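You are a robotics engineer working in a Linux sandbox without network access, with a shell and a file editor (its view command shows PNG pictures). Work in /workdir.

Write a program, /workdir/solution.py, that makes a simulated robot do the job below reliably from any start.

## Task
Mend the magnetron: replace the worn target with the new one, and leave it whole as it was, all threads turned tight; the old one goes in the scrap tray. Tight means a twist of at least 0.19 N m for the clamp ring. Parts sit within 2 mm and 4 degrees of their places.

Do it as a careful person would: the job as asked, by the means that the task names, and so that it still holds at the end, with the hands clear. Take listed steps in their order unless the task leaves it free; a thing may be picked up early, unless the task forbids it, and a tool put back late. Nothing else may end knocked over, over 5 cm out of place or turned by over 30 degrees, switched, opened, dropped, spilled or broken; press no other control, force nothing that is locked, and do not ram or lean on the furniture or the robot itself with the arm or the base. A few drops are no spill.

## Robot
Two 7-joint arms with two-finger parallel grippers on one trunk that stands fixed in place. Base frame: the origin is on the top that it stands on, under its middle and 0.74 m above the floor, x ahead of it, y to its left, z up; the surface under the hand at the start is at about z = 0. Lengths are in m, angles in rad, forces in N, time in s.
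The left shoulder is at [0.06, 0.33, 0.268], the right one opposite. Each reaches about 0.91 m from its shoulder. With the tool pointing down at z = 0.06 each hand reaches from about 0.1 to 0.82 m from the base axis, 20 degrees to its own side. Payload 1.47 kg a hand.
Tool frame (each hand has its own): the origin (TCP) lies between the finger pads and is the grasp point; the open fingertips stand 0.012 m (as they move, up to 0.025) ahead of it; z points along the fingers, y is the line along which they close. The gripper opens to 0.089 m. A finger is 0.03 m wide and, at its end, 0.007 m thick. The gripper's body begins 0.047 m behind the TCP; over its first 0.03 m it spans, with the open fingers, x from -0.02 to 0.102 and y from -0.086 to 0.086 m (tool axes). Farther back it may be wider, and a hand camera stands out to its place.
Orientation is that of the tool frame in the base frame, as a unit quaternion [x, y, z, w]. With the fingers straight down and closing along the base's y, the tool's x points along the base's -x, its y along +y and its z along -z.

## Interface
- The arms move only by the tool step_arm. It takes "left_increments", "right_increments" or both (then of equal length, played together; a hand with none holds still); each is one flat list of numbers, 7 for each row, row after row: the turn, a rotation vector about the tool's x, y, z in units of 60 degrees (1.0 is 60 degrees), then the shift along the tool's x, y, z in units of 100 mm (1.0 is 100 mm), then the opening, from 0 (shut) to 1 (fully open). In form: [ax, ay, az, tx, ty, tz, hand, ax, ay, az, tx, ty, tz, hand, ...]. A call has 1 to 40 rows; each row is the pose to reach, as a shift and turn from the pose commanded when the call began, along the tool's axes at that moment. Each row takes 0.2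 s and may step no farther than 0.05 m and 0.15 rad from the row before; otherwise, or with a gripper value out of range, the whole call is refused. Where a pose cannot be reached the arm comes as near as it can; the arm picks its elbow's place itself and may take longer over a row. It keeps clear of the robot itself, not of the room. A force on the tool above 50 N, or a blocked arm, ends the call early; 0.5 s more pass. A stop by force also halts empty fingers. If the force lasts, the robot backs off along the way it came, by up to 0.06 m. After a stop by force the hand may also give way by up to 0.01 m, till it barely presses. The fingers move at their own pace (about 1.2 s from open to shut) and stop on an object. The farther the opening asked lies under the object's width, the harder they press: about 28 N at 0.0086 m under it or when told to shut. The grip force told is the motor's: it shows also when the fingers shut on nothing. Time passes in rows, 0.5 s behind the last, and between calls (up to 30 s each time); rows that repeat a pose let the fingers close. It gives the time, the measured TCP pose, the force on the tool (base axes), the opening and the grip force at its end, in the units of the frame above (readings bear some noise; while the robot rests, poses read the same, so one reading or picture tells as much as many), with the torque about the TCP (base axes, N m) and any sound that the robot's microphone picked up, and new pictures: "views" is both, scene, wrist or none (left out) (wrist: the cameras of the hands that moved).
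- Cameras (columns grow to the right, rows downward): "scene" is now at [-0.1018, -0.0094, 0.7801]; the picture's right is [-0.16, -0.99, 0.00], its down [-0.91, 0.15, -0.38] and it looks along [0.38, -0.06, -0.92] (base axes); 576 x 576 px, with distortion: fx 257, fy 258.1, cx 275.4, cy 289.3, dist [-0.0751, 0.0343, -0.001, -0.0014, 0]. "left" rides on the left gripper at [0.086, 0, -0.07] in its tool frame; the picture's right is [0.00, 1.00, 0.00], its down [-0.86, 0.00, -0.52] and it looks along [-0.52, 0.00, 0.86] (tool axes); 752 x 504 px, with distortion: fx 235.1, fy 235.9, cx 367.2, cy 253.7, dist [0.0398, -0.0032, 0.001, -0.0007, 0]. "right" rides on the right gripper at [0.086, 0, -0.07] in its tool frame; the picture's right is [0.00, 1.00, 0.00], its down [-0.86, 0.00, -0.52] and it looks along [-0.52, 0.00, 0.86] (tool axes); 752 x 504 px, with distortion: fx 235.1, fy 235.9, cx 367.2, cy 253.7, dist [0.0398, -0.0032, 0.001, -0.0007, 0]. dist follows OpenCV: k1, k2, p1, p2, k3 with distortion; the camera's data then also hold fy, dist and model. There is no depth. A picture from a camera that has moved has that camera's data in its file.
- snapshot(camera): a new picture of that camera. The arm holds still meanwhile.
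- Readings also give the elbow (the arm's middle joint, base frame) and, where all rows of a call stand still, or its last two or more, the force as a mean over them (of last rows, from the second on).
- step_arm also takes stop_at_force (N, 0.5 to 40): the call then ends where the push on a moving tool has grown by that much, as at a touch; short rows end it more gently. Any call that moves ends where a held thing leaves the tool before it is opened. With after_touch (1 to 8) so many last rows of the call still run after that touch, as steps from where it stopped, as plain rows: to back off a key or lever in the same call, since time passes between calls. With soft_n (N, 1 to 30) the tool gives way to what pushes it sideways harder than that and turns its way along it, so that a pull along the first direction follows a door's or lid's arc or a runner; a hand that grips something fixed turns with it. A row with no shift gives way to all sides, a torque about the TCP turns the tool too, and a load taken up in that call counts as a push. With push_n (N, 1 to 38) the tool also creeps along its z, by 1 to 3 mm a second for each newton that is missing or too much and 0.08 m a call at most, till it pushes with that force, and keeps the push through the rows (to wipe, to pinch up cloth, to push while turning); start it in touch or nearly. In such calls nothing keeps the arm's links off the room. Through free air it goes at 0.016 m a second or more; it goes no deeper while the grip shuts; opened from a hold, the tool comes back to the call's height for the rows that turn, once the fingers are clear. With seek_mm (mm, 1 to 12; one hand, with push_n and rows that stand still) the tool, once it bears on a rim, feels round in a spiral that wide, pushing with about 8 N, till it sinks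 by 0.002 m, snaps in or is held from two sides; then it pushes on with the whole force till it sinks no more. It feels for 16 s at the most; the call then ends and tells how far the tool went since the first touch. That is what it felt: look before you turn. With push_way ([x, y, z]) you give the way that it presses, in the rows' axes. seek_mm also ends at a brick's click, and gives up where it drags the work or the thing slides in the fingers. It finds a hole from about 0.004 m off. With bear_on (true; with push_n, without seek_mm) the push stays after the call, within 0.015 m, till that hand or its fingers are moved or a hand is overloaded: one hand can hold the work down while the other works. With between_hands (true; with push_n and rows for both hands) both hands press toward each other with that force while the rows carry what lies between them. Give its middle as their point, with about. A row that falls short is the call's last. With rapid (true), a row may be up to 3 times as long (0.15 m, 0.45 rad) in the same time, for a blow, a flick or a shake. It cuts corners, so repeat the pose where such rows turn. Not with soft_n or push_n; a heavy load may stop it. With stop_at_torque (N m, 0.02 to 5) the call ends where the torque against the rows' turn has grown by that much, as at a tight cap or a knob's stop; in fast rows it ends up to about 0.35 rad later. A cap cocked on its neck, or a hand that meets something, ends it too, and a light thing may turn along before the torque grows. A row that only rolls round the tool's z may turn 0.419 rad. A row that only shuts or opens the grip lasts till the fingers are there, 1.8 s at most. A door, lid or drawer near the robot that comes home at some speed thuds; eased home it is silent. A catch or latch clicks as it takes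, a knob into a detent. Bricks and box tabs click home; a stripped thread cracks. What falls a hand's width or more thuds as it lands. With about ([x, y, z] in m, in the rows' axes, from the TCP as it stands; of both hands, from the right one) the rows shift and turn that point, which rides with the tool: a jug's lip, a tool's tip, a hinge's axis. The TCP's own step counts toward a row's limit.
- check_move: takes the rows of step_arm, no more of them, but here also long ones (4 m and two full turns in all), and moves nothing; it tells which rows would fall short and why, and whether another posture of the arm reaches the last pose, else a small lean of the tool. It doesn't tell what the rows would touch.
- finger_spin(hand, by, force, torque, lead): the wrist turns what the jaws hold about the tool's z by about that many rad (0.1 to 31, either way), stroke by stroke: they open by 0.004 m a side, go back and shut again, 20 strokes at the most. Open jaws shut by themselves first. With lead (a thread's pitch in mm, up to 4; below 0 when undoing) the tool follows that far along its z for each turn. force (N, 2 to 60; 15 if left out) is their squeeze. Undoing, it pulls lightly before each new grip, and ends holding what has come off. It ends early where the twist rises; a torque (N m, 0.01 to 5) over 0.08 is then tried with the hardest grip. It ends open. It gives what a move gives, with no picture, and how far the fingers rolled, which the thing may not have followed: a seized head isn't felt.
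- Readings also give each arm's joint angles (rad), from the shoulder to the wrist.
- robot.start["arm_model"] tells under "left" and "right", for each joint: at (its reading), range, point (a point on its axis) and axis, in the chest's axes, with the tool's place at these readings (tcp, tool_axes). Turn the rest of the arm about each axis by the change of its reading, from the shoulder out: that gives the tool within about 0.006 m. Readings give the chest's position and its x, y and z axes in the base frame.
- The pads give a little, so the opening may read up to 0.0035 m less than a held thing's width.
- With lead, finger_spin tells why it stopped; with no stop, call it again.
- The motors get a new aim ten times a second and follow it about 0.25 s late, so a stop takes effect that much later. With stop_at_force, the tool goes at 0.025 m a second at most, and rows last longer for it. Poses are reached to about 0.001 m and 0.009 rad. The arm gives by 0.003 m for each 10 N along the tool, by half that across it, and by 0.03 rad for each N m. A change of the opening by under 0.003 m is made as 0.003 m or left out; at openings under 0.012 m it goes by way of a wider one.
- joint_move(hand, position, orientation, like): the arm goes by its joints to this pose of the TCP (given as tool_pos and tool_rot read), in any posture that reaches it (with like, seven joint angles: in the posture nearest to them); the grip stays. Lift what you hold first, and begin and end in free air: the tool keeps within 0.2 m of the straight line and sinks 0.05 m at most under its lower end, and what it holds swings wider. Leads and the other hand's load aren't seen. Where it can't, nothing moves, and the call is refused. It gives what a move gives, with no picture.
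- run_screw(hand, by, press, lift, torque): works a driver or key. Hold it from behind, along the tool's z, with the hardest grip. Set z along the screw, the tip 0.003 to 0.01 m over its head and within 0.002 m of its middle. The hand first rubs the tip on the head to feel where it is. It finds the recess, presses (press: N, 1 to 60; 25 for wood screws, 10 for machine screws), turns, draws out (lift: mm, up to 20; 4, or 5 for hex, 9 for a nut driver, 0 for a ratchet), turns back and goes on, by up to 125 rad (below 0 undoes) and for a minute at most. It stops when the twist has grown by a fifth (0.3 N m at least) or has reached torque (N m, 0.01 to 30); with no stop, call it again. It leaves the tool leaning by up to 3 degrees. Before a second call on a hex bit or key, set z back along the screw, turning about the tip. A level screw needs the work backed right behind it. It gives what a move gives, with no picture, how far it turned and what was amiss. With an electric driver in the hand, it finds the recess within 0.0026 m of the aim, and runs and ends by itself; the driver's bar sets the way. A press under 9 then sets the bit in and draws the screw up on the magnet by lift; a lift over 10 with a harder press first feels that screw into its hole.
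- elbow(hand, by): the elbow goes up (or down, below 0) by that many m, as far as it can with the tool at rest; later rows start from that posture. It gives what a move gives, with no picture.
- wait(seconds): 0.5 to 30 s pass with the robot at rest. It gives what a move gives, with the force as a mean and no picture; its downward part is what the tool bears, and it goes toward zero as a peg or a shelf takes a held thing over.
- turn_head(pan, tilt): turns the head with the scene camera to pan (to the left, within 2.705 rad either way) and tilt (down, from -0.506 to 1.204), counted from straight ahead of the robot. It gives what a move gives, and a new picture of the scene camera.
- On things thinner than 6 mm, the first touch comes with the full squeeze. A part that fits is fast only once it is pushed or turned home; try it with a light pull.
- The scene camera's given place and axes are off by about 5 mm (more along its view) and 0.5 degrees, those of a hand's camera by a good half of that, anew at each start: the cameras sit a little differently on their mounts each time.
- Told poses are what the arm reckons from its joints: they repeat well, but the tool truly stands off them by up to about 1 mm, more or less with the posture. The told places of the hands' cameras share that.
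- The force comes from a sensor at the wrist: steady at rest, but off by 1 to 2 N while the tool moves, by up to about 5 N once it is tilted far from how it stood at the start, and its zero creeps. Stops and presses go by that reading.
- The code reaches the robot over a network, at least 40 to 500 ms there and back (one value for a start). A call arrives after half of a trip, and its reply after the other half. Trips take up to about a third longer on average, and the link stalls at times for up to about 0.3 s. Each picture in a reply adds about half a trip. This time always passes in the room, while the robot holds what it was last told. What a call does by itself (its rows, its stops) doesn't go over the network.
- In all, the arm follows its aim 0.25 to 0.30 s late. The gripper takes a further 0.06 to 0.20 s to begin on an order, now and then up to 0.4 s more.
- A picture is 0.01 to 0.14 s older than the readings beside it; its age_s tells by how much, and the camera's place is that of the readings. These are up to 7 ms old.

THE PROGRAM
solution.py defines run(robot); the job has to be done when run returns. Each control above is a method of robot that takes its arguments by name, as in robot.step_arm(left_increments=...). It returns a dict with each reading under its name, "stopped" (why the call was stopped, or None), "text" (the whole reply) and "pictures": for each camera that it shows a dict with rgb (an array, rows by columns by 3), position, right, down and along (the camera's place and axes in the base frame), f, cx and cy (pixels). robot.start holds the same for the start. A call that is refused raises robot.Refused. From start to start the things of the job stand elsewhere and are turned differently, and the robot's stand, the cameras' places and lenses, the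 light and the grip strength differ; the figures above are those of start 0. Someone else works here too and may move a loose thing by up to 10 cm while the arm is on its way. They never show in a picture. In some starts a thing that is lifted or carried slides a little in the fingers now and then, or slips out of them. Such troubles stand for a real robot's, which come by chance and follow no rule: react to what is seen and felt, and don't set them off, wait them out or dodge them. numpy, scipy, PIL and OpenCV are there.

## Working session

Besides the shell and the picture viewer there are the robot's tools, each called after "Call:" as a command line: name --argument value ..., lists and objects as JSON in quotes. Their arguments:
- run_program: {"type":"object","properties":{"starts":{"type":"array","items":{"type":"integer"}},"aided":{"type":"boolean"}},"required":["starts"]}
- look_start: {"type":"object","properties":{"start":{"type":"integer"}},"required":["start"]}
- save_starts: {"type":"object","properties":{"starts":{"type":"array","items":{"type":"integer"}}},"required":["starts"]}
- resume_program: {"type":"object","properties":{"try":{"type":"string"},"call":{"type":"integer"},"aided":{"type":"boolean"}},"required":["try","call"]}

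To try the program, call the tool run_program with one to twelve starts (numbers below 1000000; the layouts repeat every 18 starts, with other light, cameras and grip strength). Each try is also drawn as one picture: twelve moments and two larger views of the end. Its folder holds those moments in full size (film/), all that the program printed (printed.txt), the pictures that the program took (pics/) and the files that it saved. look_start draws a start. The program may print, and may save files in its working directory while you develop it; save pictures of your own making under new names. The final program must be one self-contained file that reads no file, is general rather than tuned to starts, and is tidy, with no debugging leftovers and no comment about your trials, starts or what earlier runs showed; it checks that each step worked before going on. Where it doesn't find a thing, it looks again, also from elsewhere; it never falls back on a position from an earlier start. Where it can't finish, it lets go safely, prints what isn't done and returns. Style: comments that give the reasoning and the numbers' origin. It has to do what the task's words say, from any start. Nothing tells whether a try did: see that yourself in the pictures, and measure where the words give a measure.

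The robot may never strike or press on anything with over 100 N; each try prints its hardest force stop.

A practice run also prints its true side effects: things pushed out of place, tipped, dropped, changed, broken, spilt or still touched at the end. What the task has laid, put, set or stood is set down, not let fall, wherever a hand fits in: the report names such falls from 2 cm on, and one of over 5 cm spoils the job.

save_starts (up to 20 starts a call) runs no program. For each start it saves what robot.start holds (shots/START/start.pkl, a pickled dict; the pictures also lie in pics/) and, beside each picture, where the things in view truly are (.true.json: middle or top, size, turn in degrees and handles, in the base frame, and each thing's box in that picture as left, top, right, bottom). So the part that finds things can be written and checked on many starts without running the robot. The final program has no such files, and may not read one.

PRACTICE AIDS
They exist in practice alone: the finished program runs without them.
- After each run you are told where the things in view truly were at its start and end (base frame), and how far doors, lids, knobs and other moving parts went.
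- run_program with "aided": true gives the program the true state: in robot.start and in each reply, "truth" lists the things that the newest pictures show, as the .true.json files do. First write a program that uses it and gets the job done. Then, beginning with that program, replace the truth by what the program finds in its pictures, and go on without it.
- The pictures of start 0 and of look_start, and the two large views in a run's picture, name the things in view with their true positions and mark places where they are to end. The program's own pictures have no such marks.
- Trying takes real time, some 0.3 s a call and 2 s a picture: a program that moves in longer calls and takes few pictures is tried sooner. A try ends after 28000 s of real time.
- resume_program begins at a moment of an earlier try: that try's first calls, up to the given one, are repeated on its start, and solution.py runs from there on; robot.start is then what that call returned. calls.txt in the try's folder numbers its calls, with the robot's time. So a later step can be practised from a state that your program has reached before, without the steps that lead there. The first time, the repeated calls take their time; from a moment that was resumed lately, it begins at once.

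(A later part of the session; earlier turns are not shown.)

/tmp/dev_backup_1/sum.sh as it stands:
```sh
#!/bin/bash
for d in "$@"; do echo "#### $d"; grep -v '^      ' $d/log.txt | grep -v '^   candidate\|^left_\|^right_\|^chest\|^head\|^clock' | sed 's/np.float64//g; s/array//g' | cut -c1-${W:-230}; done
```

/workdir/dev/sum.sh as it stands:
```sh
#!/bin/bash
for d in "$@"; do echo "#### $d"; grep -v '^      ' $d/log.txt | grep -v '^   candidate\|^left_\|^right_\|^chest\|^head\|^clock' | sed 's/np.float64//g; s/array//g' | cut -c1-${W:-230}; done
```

```bash
cd /workdir && W=220 bash dev/sum.sh runs/017_start1 | head -150
```

```text
#### runs/017_start1
== survey
leaflet 0.9700669288635254 [0.3448 0.2508 0.    ] 12.000000000000002 TRUE@6 leaflet [0.435, 0.263, 0.133] yaw -77.0 tilt 0
found shield ((1.1781299352645873), ([0.1483, 0.2047, 0.135 ])) TRUE@11 shield [0.15, 0.2, 0.11] yaw -90.0 tilt 0
tray 0.9950118660926819 [0.19 0.44 0.  ] 0.0 TRUE@5 scrap tray [0.19, 0.44, 0.011] yaw -90.0 tilt 0
found new target ((1.5545491814613344), ([0.1247, 0.0492, 0.028 ])) TRUE@11 new target [0.126, 0.045, 0.023] yaw -64.0 tilt 0
== find_axis
free yaws [-123. -110.  -97.  -84.  -71.  -58.  -45.  -32.  -19.   -6.    7.   20.]
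   measure axis shield score 0.98 [148.3 204.  126. ] (([148.1, 203.4, 126.7]), ([-0.1, -0.4]), (0.76)) TRUE@32 shield [0.15, 0.2, 0.11] yaw -90.0 tilt 0
   measure axis shield score 0.91 [149.  195.8 126. ] (([148.3, 196.3, 126. ]), ([ 0. , -1.2]), (0.77)) TRUE@34 shield [0.15, 0.2, 0.11] yaw -90.0 tilt 0
axis by sight [150.3 199.9   0. ]
axis by touch [150.4 200.2  -0.6] [ 0. -0.  0.] [-105.  -45.   15.]
== take_off_shield
   measure bias shield score 0.78 [147.9 198.4 128.4] (([147.1, 199.6, 127. ]), ([ 0.4, -1.2]), (0.53)) TRUE@58 shield [0.15, 0.2, 0.11] yaw -90.0 tilt 0
bias shield [-1.9  2.8  7.4]
   measure sight shield score 0.92 [280.3  -0.1  50. ] (([278.9,  -1.1,  47.5]), ([-1.1, -1.3]), (0.81)) TRUE@69 shield [0.28, 0.0, 0.025] yaw -14.0 tilt 0
== take_off_ring
   measure bias ring score 0.87 [148.7 201.9 129.4] (([147.8, 202.4, 128.3]), ([ 0.3, -0.1]), (0.83)) TRUE@74 ring [0.15, 0.2, 0.121] yaw -90.0 tilt 0
bias ring [-5.3  3.2  8.5]
ring free after 10
   measure sight ring score 0.94 [ 200.  -119.9   15. ] (([ 200.3, -119.9,   15. ]), ([ 0.3, -0.6]), (0.62)) TRUE@131 ring [0.2, -0.121, 0.009] yaw 42.0 tilt 0
== scrap_worn_target
!! TROUBLE Lost('the worn target slipped out of the fingers') TRUE@152 worn target [0.299, 0.37, 0.017] yaw 34.0 tilt 48
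== scrap_worn_target
found worn target ((0.7612894535064697), ([0.2944, 0.3806, 0.01  ])) TRUE@159 worn target [0.294, 0.373, 0.005] yaw -64.0 tilt 0
!! TROUBLE Trouble('neither arm reaches the worn target') 
== scrap_worn_target
!! TROUBLE Trouble('neither arm reaches the worn target') 
== scrap_worn_target
!! TROUBLE Trouble('neither arm reaches the worn target') 
== scrap_worn_target
!! TROUBLE Trouble('neither arm reaches the worn target') 
== scrap_worn_target
!! TROUBLE Trouble('neither arm reaches the worn target') 
== scrap_worn_target
!! TROUBLE Trouble('neither arm reaches the worn target') 
== scrap_worn_target
!! TROUBLE Trouble('neither arm reaches the worn target') 
```

```bash
cd /workdir && wc -l dev/p*.py && cat dev/p0_head.py dev/p1_view.py
```

```text
   88 dev/p0_head.py
   73 dev/p1_view.py
  147 dev/p2_find.py
  306 dev/p3_arm.py
  572 dev/p4_job.py
 1186 total
"""Replaces the worn sputter target of a magnetron.

The leaflet on the bench gives the build: a target lies in the cathode's pocket, a clamp ring is
screwed over it, and a ground shield is pushed on till it clicks. So the shield is pulled off, the
ring unscrewed, the targets swapped, and all is put back in reverse.

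The arm farther from the magnetron does the fine work, as it has room to turn its wrist there. The
other arm stays turned away and comes out only to carry a target to or from a place that the first
can't reach. Lengths are in m, angles in rad, forces in N, all in the base frame.
"""
from collections import namedtuple
from dataclasses import dataclass

import cv2
import numpy as np
from scipy.optimize import least_squares
from scipy.spatial.transform import Rotation

UP = np.array([0.0, 0.0, 1.0])
COPPER, BRASS = (0, 39), (31, 62)   # hues in degrees
Frame = namedtuple("Frame", "place axes")


class Trouble(Exception):
    """A step didn't work."""


class Lost(Trouble):
    """The part is not in the fingers, or not where it was thought to be."""

    def __init__(self, part, how):
        super().__init__("the %s %s" % (part.name, how))
        self.part = part


@dataclass(eq=False)
class Part:
    """One of the four round parts. Its place is the middle of its upper face."""
    name: str
    radius: float
    hole: float       # radius of the opening in its upper face; 0 for a disc
    height: float
    tips: float       # how far above its underside the fingertips end when they grip it
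    seat: float       # height of its upper face on the magnetron
    hues: tuple       # of its upper face, in degrees
    place: np.ndarray = None
    mounted: bool = True


def make_parts():
    """Sizes and colours as measured on the parts.

    The pocket is 2 mm deep, so the fingertips stay 3 mm above a target's underside.
    """
    return (Part("shield", 0.029, 0.019, 0.050, 0.020, 0.135, COPPER),
            Part("ring", 0.0245, 0.0178, 0.018, 0.003, 0.130, BRASS),
            Part("worn target", 0.019, 0.0, 0.010, 0.003, 0.128, COPPER),
            Part("new target", 0.019, 0.0, 0.010, 0.003, 0.128, COPPER, mounted=False))


def turn(vector):
    return cv2.Rodrigues(np.asarray(vector, float))[0]


def heading(angle):
    return np.array([np.cos(angle), np.sin(angle), 0.0])


def apart(a, b):
    """Distance as seen from above."""
    return np.linalg.norm(np.asarray(a)[..., :2] - np.asarray(b)[..., :2], axis=-1)


def level(point, z):
    return np.array([point[0], point[1], z])


def circle(count):
    return np.array([heading(a) for a in np.linspace(0, 2 * np.pi, count, endpoint=False)])


def square(half, step):
    """A level grid of offsets, as rows by columns by 3."""
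    ticks = np.arange(-round(half / step), round(half / step) + 1) * step
    x, y = np.meshgrid(ticks, ticks, indexing="ij")
    return np.stack([x, y, 0 * x], -1)


# ---------------------------------------------------------------- seeing

def told_camera(picture):
    return Frame(np.array(picture["position"], float),
                 np.array([picture["right"], picture["down"], picture["along"]], float).T)


class View:
    """One picture with its camera: maps between pixels and the base frame."""

    def __init__(self, picture, camera=None):
        self.place, self.axes = camera or told_camera(picture)
        self.lens = np.array([[picture["f"], 0, picture["cx"]],
                              [0, picture.get("fy", picture["f"]), picture["cy"]], [0, 0, 1.0]])
        self.dist = np.array(picture.get("dist", np.zeros(5)), float)
        # Bench, wall and floor are all grey, so the median colour is the camera's cast.
        rgb = cv2.GaussianBlur(np.asarray(picture["rgb"], np.float32) / 255, (0, 0), 0.7)
        lit = rgb[(rgb.min(2) > 0.2) & (rgb.max(2) < 0.95) & (rgb.min(2) > 0.7 * rgb.max(2))]
        if len(lit):
            rgb = rgb / np.median(lit / lit[:, 1:2], axis=0).astype(np.float32)
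        self.lab = cv2.cvtColor(np.clip(rgb, 0, 1), cv2.COLOR_RGB2Lab)
        self.hue, self.colour, value = cv2.split(cv2.cvtColor(rgb, cv2.COLOR_RGB2HSV))
        # Brightness is counted against the bench, the commonest grey in front of the robot.
        bench = square(0.2, 0.01) * [0.6, 2.0, 0] + [0.24, 0.0, 0.0]
        seen = self.sample(np.dstack([value, self.colour]), bench).reshape(-1, 2)
        greys = seen[(seen[:, 1] < 0.15) & (seen[:, 0] > 0.15), 0]
        self.light = value / (np.percentile(greys, 40) if len(greys) > 30 else np.median(value))

    def pixels(self, points):
        """Pixels of base-frame points; what lies behind the lens falls far off the picture."""
        local = (np.asarray(points) - self.place) @ self.axes
        depth = np.maximum(local[..., 2], 1e-3)
        x, y = np.clip(local[..., 0] / depth, -2, 2), np.clip(local[..., 1] / depth, -2, 2)
        k1, k2, p1, p2, k3 = self.dist
        r2 = x * x + y * y
        gain = 1 + r2 * (k1 + r2 * (k2 + r2 * k3))
        u = x * gain + 2 * p1 * x * y + p2 * (r2 + 2 * x * x)
        v = y * gain + p1 * (r2 + 2 * y * y) + 2 * p2 * x * y
        uv = np.stack([u * self.lens[0, 0] + self.lens[0, 2], v * self.lens[1, 1] + self.lens[1, 2]], -1)
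        return np.where(local[..., 2:] > 1e-3, uv, -1e4)

    def sights(self, pixels):
        """Directions of pixels in the camera's axes."""
        flat = cv2.undistortPoints(np.array(pixels, float).reshape(-1, 1, 2), self.lens, self.dist)
        return np.c_[flat.reshape(-1, 2), np.ones(len(flat))]

    def at_height(self, pixels, z):
        """Where the pixels' rays meet the level z."""
        rays = self.sights(pixels) @ self.axes.T
        return self.place + rays * ((z - self.place[2]) / np.minimum(rays[:, 2], -1e-3))[:, None]

    def sample(self, image, points):
        """Values of an image of this view at base-frame points; NaN outside of it."""
        uv = self.pixels(points)
        flat = uv.reshape(-1, 2).astype(np.float32)
        grid = np.resize(flat, (-(-len(flat) // 1024), 1024, 2))
        values = cv2.remap(image, grid, None, cv2.INTER_LINEAR, borderValue=(np.nan,) * 4)
        return values.reshape((-1,) + image.shape[2:])[:len(flat)].reshape(uv.shape[:-1] + image.shape[2:])

    def looks_like(self, part):
        """Mask of the pixels in the colour of the part's face. It pales where it mirrors a lamp."""
        return np.float32((self.hue >= part.hues[0]) & (self.hue <= part.hues[1])
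                          & (self.colour > np.interp(self.light, [0.7, 1.5], [0.22, 0.05])))

    def bench(self):
        """Mask of bare bench, shaded or lit."""
        return np.float32((self.colour < 0.2) & (self.light > 0.45) & (self.light < 1.35))

    def grain(self, point):
        """The width of a pixel at that point."""
        return np.linalg.norm(point - self.place) / self.lens[0, 0]
```

```bash
cd /workdir && cat dev/p2_find.py
```

```text
def best_box(view, image, middle, reach, z, angles, kernel):
    """Slides and turns a kernel (cells of 4 mm) over the picture, flattened onto the level z."""
    best = (-np.inf, None, None)
    for angle in angles:
        cells = level(middle, z) + square(reach, 0.004) @ turn(angle * UP).T
        flat = np.nan_to_num(view.sample(image, cells))
        score = cv2.filter2D(flat, -1, kernel, borderType=cv2.BORDER_CONSTANT)
        at = np.unravel_index(np.argmax(score), score.shape)
        if score[at] > best[0]:
            best = (float(score[at]), level(cells[at], 0.0), angle)
    return best


def see_tray(view, near, reach):
    """Score, middle and heading of the red 100 x 130 mm tray. What hides it counts as neither."""
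    red = ((view.hue > 335) | (view.hue < 9)) & (view.colour > 0.45)
    return best_box(view, np.float32(red) - view.bench(), near, reach + 0.08, 0.016,
                    np.radians(np.arange(-90, 90, 10)), np.full((25, 33), 1 / (25 * 33), np.float32))


def see_leaflet(view):
    """Score, middle and heading of the leaflet's foot: 420 mm of white with bench before it.

    Bench beside its ends tells it from the foot of the wall.
    """
    kernel = np.zeros((13, 125), np.float32)
    kernel[7:10, 10:-10] = 1 / (3 * 105)
    kernel[:5, 10:-10] = -1 / (5 * 105)
    kernel[5:9, :7] = kernel[5:9, -7:] = -0.5 / (4 * 14)
    white = np.float32((view.light > 1.35) & (view.colour < 0.3))
    score, foot, angle = best_box(view, white - view.bench(), [0.3, 0.0], 0.64, 0.0,
                                  np.radians(np.arange(-44, 45, 2)), kernel)
    return score / 2.5, foot, angle


def face_axes(axis):
    across = np.cross([0.0, 1.0, 0.0], axis)
    across /= np.linalg.norm(across)
    return np.array([across, np.cross(axis, across), axis])


def rims(view, part, place, axis, count, whole=False):
    """The part's edges in this view, as (radius, depth under the upper face, directions).

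    A disc's side has the colour of its face. Where that side shows under 5 pixels wide, its lower
    edge stands in for the upper one; the whole outline has that lower edge all along.
    """
    ways = circle(count) @ face_axes(axis)
    if part.hole:
        return [(part.radius, 0.0, ways), (part.hole, 0.0, ways)]
    sight = (view.place - place) / np.linalg.norm(view.place - place)
    side = part.height * (ways @ sight) / view.grain(place)
    upper = (side <= 0) | (side > 5)
    found = [(part.radius, 0.0, ways[upper]), (part.radius, part.height, ways[side > 0 if whole else ~upper])]
    return [rim for rim in found if len(rim[2])]


def match_face(view, part, near, reach, heights):
    """Slides the part's upper face over the picture; gives the best score and its place.

    The score is the edge along the whole outline, times the share of the face in the part's colour.
    """
    mask, inner = view.looks_like(part), part.hole or 0.4 * part.radius
    face = np.concatenate([circle(32) * (inner + f * (part.radius - inner)) for f in (0.35, 0.7)])
    best = (0.0, near)
    for z in heights:
        middle = view.place + (near - view.place) * (z - view.place[2]) / (near[2] - view.place[2])
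        grain = view.grain(middle)
        places = middle + square(reach, max(0.9 * grain, reach / 14)).reshape(-1, 1, 3)
        gap = max(1.3 * grain, reach / 14)
        steps = np.hstack([view.sample(view.lab, places - depth * UP + ways * (radius + gap))
                           - view.sample(view.lab, places - depth * UP + ways * (radius - gap))
                           for radius, depth, ways in rims(view, part, middle, UP, 32, whole=True)])
        # The root makes a faint but whole outline count for more than a sharp piece of one.
        edges = np.sqrt(np.minimum(np.linalg.norm(np.nan_to_num(steps), axis=-1), 30) / 30)
        score = edges.mean(1) * np.nan_to_num(view.sample(mask, places + face)).mean(1)
        if score.max() > best[0]:
            best = (float(score.max()), places[np.argmax(score), 0])
    return best


def candidates(view, part, z):
    """(score, place) for each patch of the part's colour over the bench, taken to lie at height z."""
    mask = np.uint8((view.looks_like(part) > 0) & (view.colour > 0.14))
    count, _, stats, middles = cv2.connectedComponentsWithStats(mask)
    found = []
    for k in range(1, count):
        place = view.at_height([middles[k]], z)[0]
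        share = stats[k, cv2.CC_STAT_AREA] * view.grain(place) ** 2 / (np.pi * part.radius ** 2)
        if 0.12 < share < 8 and -0.15 < place[0] < 0.65 and abs(place[1]) < 0.85:
            found.append(match_face(view, part, place, part.radius, [z]))
    return found


def trace(view, middle, radius, ways, window):
    """Sights of the strongest edges within so many pixels of a circle."""
    offsets = np.arange(-window, window + 0.01, 0.25) * view.grain(middle)
    profile = view.sample(view.lab, middle + ways[:, None] * (radius + offsets)[:, None])
    edge = np.linalg.norm(np.nan_to_num(profile[:, 4:] - profile[:, :-4]), axis=-1)
    points = []
    for way, strength in zip(ways, edge):
        k = np.argmax(strength)
        if 0 < k < len(strength) - 1 and strength[k] > 1.5:
            before, peak, after = strength[k - 1:k + 2]
            shift = 0.5 * (before - after) / min(before - 2 * peak + after, -1e-6)
            points.append(middle + way * (radius + offsets[k + 2] + shift * (offsets[1] - offsets[0])))
    return view.sights(view.pixels(points)) if points else np.zeros((0, 3))


def tilted(x):
    """The face's normal from the two slopes in a fit's unknowns."""
    return np.r_[x[3:5], 1.0] / np.sqrt(1 + x[3] ** 2 + x[4] ** 2)


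def misses(view, edges, x):
    """How far traced edges lie from the part's circles, in units of their 0.4 pixel scatter."""
    axis, rows = tilted(x), []
    for radius, depth, sights in edges:
        middle, rays = x[:3] - depth * axis, sights @ view.axes.T
        hits = view.place + rays * ((middle - view.place) @ axis / (rays @ axis))[:, None]
        rows.append((np.linalg.norm(hits - middle, axis=1) - radius) / (0.4 * view.grain(middle)))
    return np.concatenate(rows)


Fit = namedtuple("Fit", "place axis share")


def fit_face(view, part, start, height=None):
    """Fits the part to its outline. Its radius gives the distance, unless its height is known.

    The share tells how much of the outline lies on the fit.
    """
    def residuals(x):
        # Weak pulls towards the level first guess steady what the outline leaves open.
        known = [] if height is None else [(x[2] - height) / 1e-5]
        return np.r_[misses(view, edges, x), x[3:] / 0.1, (x[:3] - start) / 0.02, known]

    x = np.r_[start, 0.0, 0.0]
    for window in (4.0, 3.0, 2.5):
        circles = rims(view, part, x[:3], tilted(x), 72)
        edges = [(radius, depth, trace(view, x[:3] - depth * tilted(x), radius, ways, window))
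                 for radius, depth, ways in circles]
        x = least_squares(residuals, x, loss="cauchy", x_scale=0.01).x
    share = np.sum(np.abs(misses(view, edges, x)) < 2) / sum(len(ways) for _, _, ways in circles)
    return Fit(x[:3], tilted(x), share)
```

```bash
cd /workdir && cat dev/p3_arm.py
```

```text
# ---------------------------------------------------------------- moving
# A pose is [x, y, z, yaw, lean]: the TCP, the side on which the hand camera stands, and how far
# the fingers are swung away from that side. Poses are blended number by number.

OPEN = 0.0887     # the widest opening
TRAVEL = 0.19     # TCP height at which a held shield clears the cathode by 20 mm
HOVER = 0.06      # the hand looks at a spot from this far above its pose there
SLIDE = 0.008     # a part may slide down in the fingers by this much
CAMERA = np.array([0.086, 0.0, -0.07])            # its place in the tool frame
READY = [0.0, -0.5, 0.0, 1.9, 0.0, 1.74, 0.0]     # hand high before its shoulder, wrist mid-range
FOLDING = [-1.1, -0.3, 0.0, 1.9, 0.0, 1.54, 0.0]
FOLDED = [-2.18, 0.2, 0.0, 1.5, 0.0, 1.44, 0.0]   # turned out and back, clear of the other arm


def tool_axes(yaw, lean):
    return np.array([heading(yaw), heading(yaw - np.pi / 2), -UP]).T @ turn([0.0, -lean, 0.0])


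def raised(pose, by):
    return pose + [0, 0, by, 0, 0]


def blend(poses, step):
    """Rows from the first pose through the others, within the limit of 0.15 rad a row."""
    rows = []
    for a, b in zip(poses, poses[1:]):
        count = max(np.linalg.norm((b - a)[:3]) / step, np.linalg.norm((b - a)[3:]) / 0.13, 1)
        rows += list(np.linspace(a, b, int(np.ceil(count)) + 1)[1:])
    return rows


def fingertips(opening):
    """How far the fingertips stand ahead of the TCP, as felt on the bench: they swing as they shut."""
    return np.interp(opening, [0, 0.02, 0.038, 0.049, 0.058, 0.07, OPEN],
                     [0.0252, 0.0258, 0.025, 0.0235, 0.0221, 0.0195, 0.013])


def hold_on(part, lean):
    """The place of a well gripped part in the tool frame.

    Leaning fingers dip a corner, 15 mm from their middle; it stays 1.5 mm above the underside.
    """
    tips = max(part.tips, 0.0015 + 0.015 * abs(np.sin(lean)))
    return fingertips(2 * part.radius) * UP + tool_axes(0, lean).T @ UP * (part.height - tips)


def pose_for(place, yaw, lean, hold):
    """The pose that brings a point of the tool frame to that place."""
    return np.r_[place - tool_axes(yaw, lean) @ hold, yaw, lean]


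class Arm:
    """One arm. Rows count from the commanded pose, which is not told, so it is kept as the aim."""

    def __init__(self, robot, side):
        self.robot, self.side = robot, side
        self.model = robot.start["arm_model"][side]
        self.chest = Frame(np.array(robot.start["chest position"]), np.array(robot.start["chest axes"]).T)
        self.base = level(self.chest.place + self.chest.axes @ self.model["point"][0], 0.0)
        self.held = None    # the part in the fingers
        self.hold = None    # its place in the tool frame
        self.pose = np.zeros(5)
        self.read(robot.start)
        self.take_aim()
        self.jaws = min(self.opening, OPEN)
        self.camera_axes = self.tool.axes.T @ told_camera(robot.start["pictures"][side]).axes
        self.bias = None    # how far off the camera sees things, in the tool frame

    def read(self, reply):
        self.tool = Frame(np.array(reply[self.side + "_tool_pos"]),
                          Rotation.from_quat(reply[self.side + "_tool_rot"]).as_matrix())
        self.force = np.array(reply[self.side + "_force"])
        self.twist = reply[self.side + "_torque"][2]
        self.opening = reply[self.side + "_opening"]
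        self.text, self.pictures = reply["text"], reply.get("pictures")

    def take_aim(self):
        """Takes the measured pose for the commanded one."""
        axes, self.aim = self.tool.axes, self.tool
        yaw = np.unwrap([self.pose[3], np.arctan2(axes[0, 1], -axes[1, 1])])[1]
        self.pose = np.r_[self.tool.place, yaw, -np.arcsin(axes[2, 0])]

    def increments(self, poses):
        rows = [np.r_[Rotation.from_matrix(self.aim.axes.T @ tool_axes(*pose[3:])).as_rotvec() / np.radians(60),
                      self.aim.axes.T @ (pose[:3] - self.aim.place) / 0.1, self.jaws / OPEN] for pose in poses]
        return {self.side + "_increments": np.concatenate(rows).tolist()}

    def reaches(self, poses):
        text = self.robot.check_move(**self.increments(poses))["text"]
        log("      check", np.round(poses[-1], 3), text[:200].replace("\n", " "))  #DBG
        return "every row is in reach" in text

    def command(self, pose):
        self.pose, self.aim = pose, Frame(pose[:3], tool_axes(*pose[3:]))

    def move(self, *poses, step=0.04, still=0, **options):
        """Goes through the poses and stays for some rows; tells whether it was stopped."""
        rows = blend([self.pose, *poses], step) + [poses[-1]] * still
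        while rows:
            # A call takes 40 rows, and a rotation vector tells less than half a turn.
            count = sum(abs(row[3] - self.pose[3]) < 3.0 for row in rows[:40])
            before, some, rows = self.pose, rows[:count], rows[count:]
            reply = self.robot.step_arm(**self.increments(some), **options)
            self.read(reply)
            stopped = reply["stopped"] or ("short" if "out of reach" in self.text else "")
            self.command(some[-1])
            show(self, reply, options)  #DBG
            if "row's line" in stopped:
                line = np.array(blend([before, *some], 0.0002))
                self.command(line[np.argmin(np.linalg.norm(line[:, :3] - self.tool.place, axis=1))])
            elif stopped or "push_n" in options:
                self.take_aim()
            # The pads give by up to 3.5 mm, so a narrower opening means that the part has gone.
            if self.held and ("held thing" in stopped or self.opening < 2 * self.held.radius - 0.005):
                part, self.held = self.held, None
                raise Lost(part, "slipped out of the fingers")
            if "held thing" in stopped:
                # Fingertips that have pressed on something count as having held it.
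                return self.move(poses[-1], step=step, **options)
            if stopped:
                return True
        return False

    def travel(self, *poses, **options):
        """A move through free air, which also shows how well the aim is known.

        The tool stops about 0.4 mm off at random, so small misses are believed only in part.
        """
        stopped = self.move(*poses, **options)
        miss = self.tool.place - poses[-1][:3]
        if stopped or np.linalg.norm(miss) > 0.01:
            self.take_aim()
            raise Trouble("the %s arm didn't get to its place" % self.side)
        tilt = Rotation.from_matrix(self.tool.axes @ self.aim.axes.T).as_rotvec()
        self.aim = Frame(self.aim.place + miss * (0.3 if np.linalg.norm(miss) < 0.0015 else 0.8),
                         turn(0.3 * tilt) @ self.aim.axes)
        return np.linalg.norm(miss)

    def settle(self, pose):
        """Travels to the pose, and again while it misses that by over a millimetre."""
        for _ in range(3):
            if self.travel(pose) < 0.001:
                break

    def touch(self, depth, push=2.0):
        """Sinks by that depth at the most, till it bears with that push; tells whether it does.

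        A stop by force leaves the tool barely touching. The arm gives 1 mm for about 2.3 N, so
        steps of 0.7 mm build the push up gently.
        """
        free, lowest = self.force[2], raised(self.pose, -depth)
        while self.pose[2] > lowest[2]:
            self.move(lowest, step=0.001, stop_at_force=3)
            for _ in range(6):
                if self.force[2] - free > push:
                    return True
                self.move(raised(self.pose, -0.0007), still=1)
        return False

    def spread(self, opening):
        self.jaws, self.held = min(opening, OPEN), None
        self.move(self.pose, still=1)

    def grip(self, part):
        self.jaws = 0.0
        self.move(self.pose, still=2)
        if not -0.004 < self.opening - 2 * part.radius < 0.002:
            raise Lost(part, "is not between the fingers")
        self.held = part

    def look(self):
        """A picture from the hand, placed by the tool's reading, as that is what the arm steers by."""
        self.move(self.pose, views="wrist")
        place = self.tool.place + self.tool.axes @ (CAMERA if self.bias is None else CAMERA - self.bias)
        _last.update(picture=self.pictures[self.side], tool=self.tool, camera_axes=self.camera_axes, side=self.side)  #DBG
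        return View(self.pictures[self.side], Frame(place, self.tool.axes @ self.camera_axes))

    def swing(self, joints):
        """Goes by the joints to a posture; the arm model gives the tool's pose there."""
        turned, shift = np.eye(3), np.zeros(3)
        for angle, at, point, axis in zip(joints, *(self.model[key] for key in ("at", "point", "axis"))):
            pivot, step = turned @ point + shift, turn(turned @ axis * (angle - at))
            turned, shift = step @ turned, step @ (shift - pivot) + pivot
        place = self.chest.place + self.chest.axes @ (turned @ self.model["tcp"] + shift)
        axes = self.chest.axes @ turned @ np.transpose(self.model["tool_axes"])
        reply = self.robot.joint_move(hand=self.side, position=place.tolist(), like=joints,
                                      orientation=Rotation.from_matrix(axes).as_quat().tolist())
        self.read(reply)
        self.pose = np.zeros(5)
        self.take_aim()
        self.aim = Frame(place, axes)
        show(self, reply, {"swing": reply[self.side + "_joint angles"]})  #DBG
        if np.linalg.norm(self.tool.place - place) > 0.02:
            raise Trouble("the %s arm didn't get to its posture" % self.side)

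    def grips(self, part, place, lean):
        """Poses with the part at that place, those with the wrist near mid-range first.

        The wrist, 0.22 m up the tool, rolls by 3 rad either way. It gets 0.74 m from the base, and
        as near as 0.178 m at the bench, where the folded elbow is the limit.
        """
        outward = np.arctan2(*(place - self.base)[1::-1])
        yaws = [yaw for yaw in np.radians(np.arange(-270, 271, 15)) if abs(yaw - outward) < 2.8]
        poses = [pose_for(place, yaw, lean, hold_on(part, lean))
                 for yaw in sorted(yaws, key=lambda yaw: abs(yaw - 0.6 * outward))]
        nearest = np.interp(place[2], [0.02, 0.12], [0.178, 0.14])
        return [pose for pose in poses
                if nearest < apart(pose[:3] - 0.22 * tool_axes(*pose[3:])[:, 2], self.base) < 0.74]


# ---------------------------------------------------------------- the bench

def hand_points(opening, held):
    """The underside of fingers, body, camera and wrist in the tool frame, and of what is held."""
    finger = [(0.0, fingertips(opening)), (0.007, fingertips(opening)), (0.015, 0.0), (0.03, -0.02)]
    points = [(x, side * (opening / 2 + out), z)
              for x in (-0.015, 0.0, 0.015) for side in (-1, 1) for out, z in finger]
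    points += [(x, y, -0.047) for x in np.linspace(-0.04, 0.102, 7) for y in np.linspace(-0.086, 0.086, 8)]
    points += [*(0.05 * circle(8) - 0.12 * UP), *(0.05 * circle(8) - 0.2 * UP)]
    if held:
        points += list(circle(8) * held.radius + UP * (fingertips(opening) + held.tips + SLIDE))
    return np.array(points)


class Room:
    """What stands on the bench, as a height over each point."""

    def __init__(self, parts):
        self.parts = parts
        self.cathode = None   # its axis, at the height that the main arm's readings give the bench
        self.rest = None      # middle of the new target's rest
        self.leaflet = None   # frame at the middle of its foot
        self.tray = None      # frame at the middle of its floor
        self.blocked = []     # spots where the hand met something unforeseen

    def seat(self, part):
        return self.cathode + part.seat * UP

    def in_tray(self, place, margin=0.0):
        """Whether a place lies that far inside of the tray's 94 x 124 mm floor."""
        local = np.abs((place - self.tray.place) @ self.tray.axes)
        return (local[..., 0] < 0.047 - margin) & (local[..., 1] < 0.062 - margin)

    def backdrop(self, points, margin):
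        """Height of the leaflet, which rises 265 mm over 150 mm, and of the wall with its pipes."""
        local = (points - self.leaflet.place) @ self.leaflet.axes
        wedge = np.clip(1.75 * (local[..., 0] + margin), 0, 0.275) * (np.abs(local[..., 1]) < 0.21 + margin)
        return np.where(points[..., 0] + margin > 0.53, 1.0, wedge)

    def top(self, points, margin, without=None):
        """Height of whatever stands within the margin of each point, with some room above it."""
        # The magnetron's column, flange, water fittings and foot; the rest's plate; loose parts.
        posts = [(self.cathode, radius, height) for radius, height in
                 ((0.022, 0.128), (0.027, 0.095), (0.056, 0.062), (0.075, 0.04), (0.097, 0.014))]
        posts += [(self.rest, 0.055, 0.01)]
        posts += [(spot, 0.03, 0.058) for spot in self.blocked]
        posts += [(part.place, part.radius, part.place[2] + 0.008)
                  for part in self.parts if part is not without]
        rim = self.in_tray(points, -margin - 0.003) & ~self.in_tray(points, margin)
        heights = [height * (apart(points, middle) < radius + margin) for middle, radius, height in posts]
        return np.max(heights + [0.028 * rim, self.backdrop(points, margin)], axis=0)

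    def lowest(self, poses, opening, held=None, without=None, margin=0.012):
        """For each pose, the least TCP height at which the hand keeps that margin from everything."""
        hand = hand_points(opening, held)
        points = np.array([pose[:3] + hand @ tool_axes(*pose[3:]).T for pose in poses])
        top = self.top(points, margin, without or held)
        return np.array(poses)[:, 2] + np.where(top > 0, top - points[..., 2], -1.0).max(1)

    def way(self, start, goal, bow, opening, held):
        """Waypoints on the lowest arch over what stands between, so that nothing can fall far.

        Its middle bows out to x = bow, which takes it round the mast and the arms' bases.
        """
        middle = np.maximum((start + goal) / 2, [bow, *[-np.inf] * 4])
        half = blend([start, middle], 0.01)
        poses = np.array([start, *half, *blend([middle, goal], 0.01)])
        need = np.maximum(poses[:, 2], self.lowest(poses, opening, held))
        corners = [0]
        while corners[-1] < len(poses) - 1:
            slopes = (need[corners[-1] + 1:] - need[corners[-1]]) / np.arange(1, len(poses) - corners[-1])
            corners.append(corners[-1] + 1 + np.flatnonzero(slopes > slopes.max() - 1e-6)[-1])
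        poses[:, 2] = np.interp(np.arange(len(poses)), corners, need[corners])
        # The arm rounds corners, so a rise at the start gets a row to end in.
        rise = [poses[0]] * 2 if poses[0, 2] > start[2] else []
        return rise + list(poses[sorted({*corners[1:], len(half)})]) + [goal] * int(poses[-1, 2] > goal[2])

    def free_spots(self, part, arms, near):
        """Places on the bare bench for a part, roomy ones near the given place first.

        They lie where each of the arms works upright at ease: 0.23 to 0.62 m from its base.
        """
        spots = (square(0.5, 0.02) + [0.3, 0.0, part.height]).reshape(-1, 3)
        spots = spots[(spots[:, 0] > 0.19) & (spots[:, 0] < 0.41)]
        for arm in arms:
            spots = spots[(apart(spots, arm.base) > 0.23) & (apart(spots, arm.base) < 0.62)]
        margins = part.radius + np.array([0.015, 0.03, 0.045, 0.06, 0.075])
        space = np.sum([self.top(spots, margin, part) == 0 for margin in margins], axis=0)
        order = np.argsort(apart(spots, near) - 0.08 * space)
        chosen = []
        for spot in spots[order][space[order] > 0]:
            if len(chosen) < 5 and all(apart(spot, other) > 0.05 for other in chosen):
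                chosen.append(spot)
        return chosen
```

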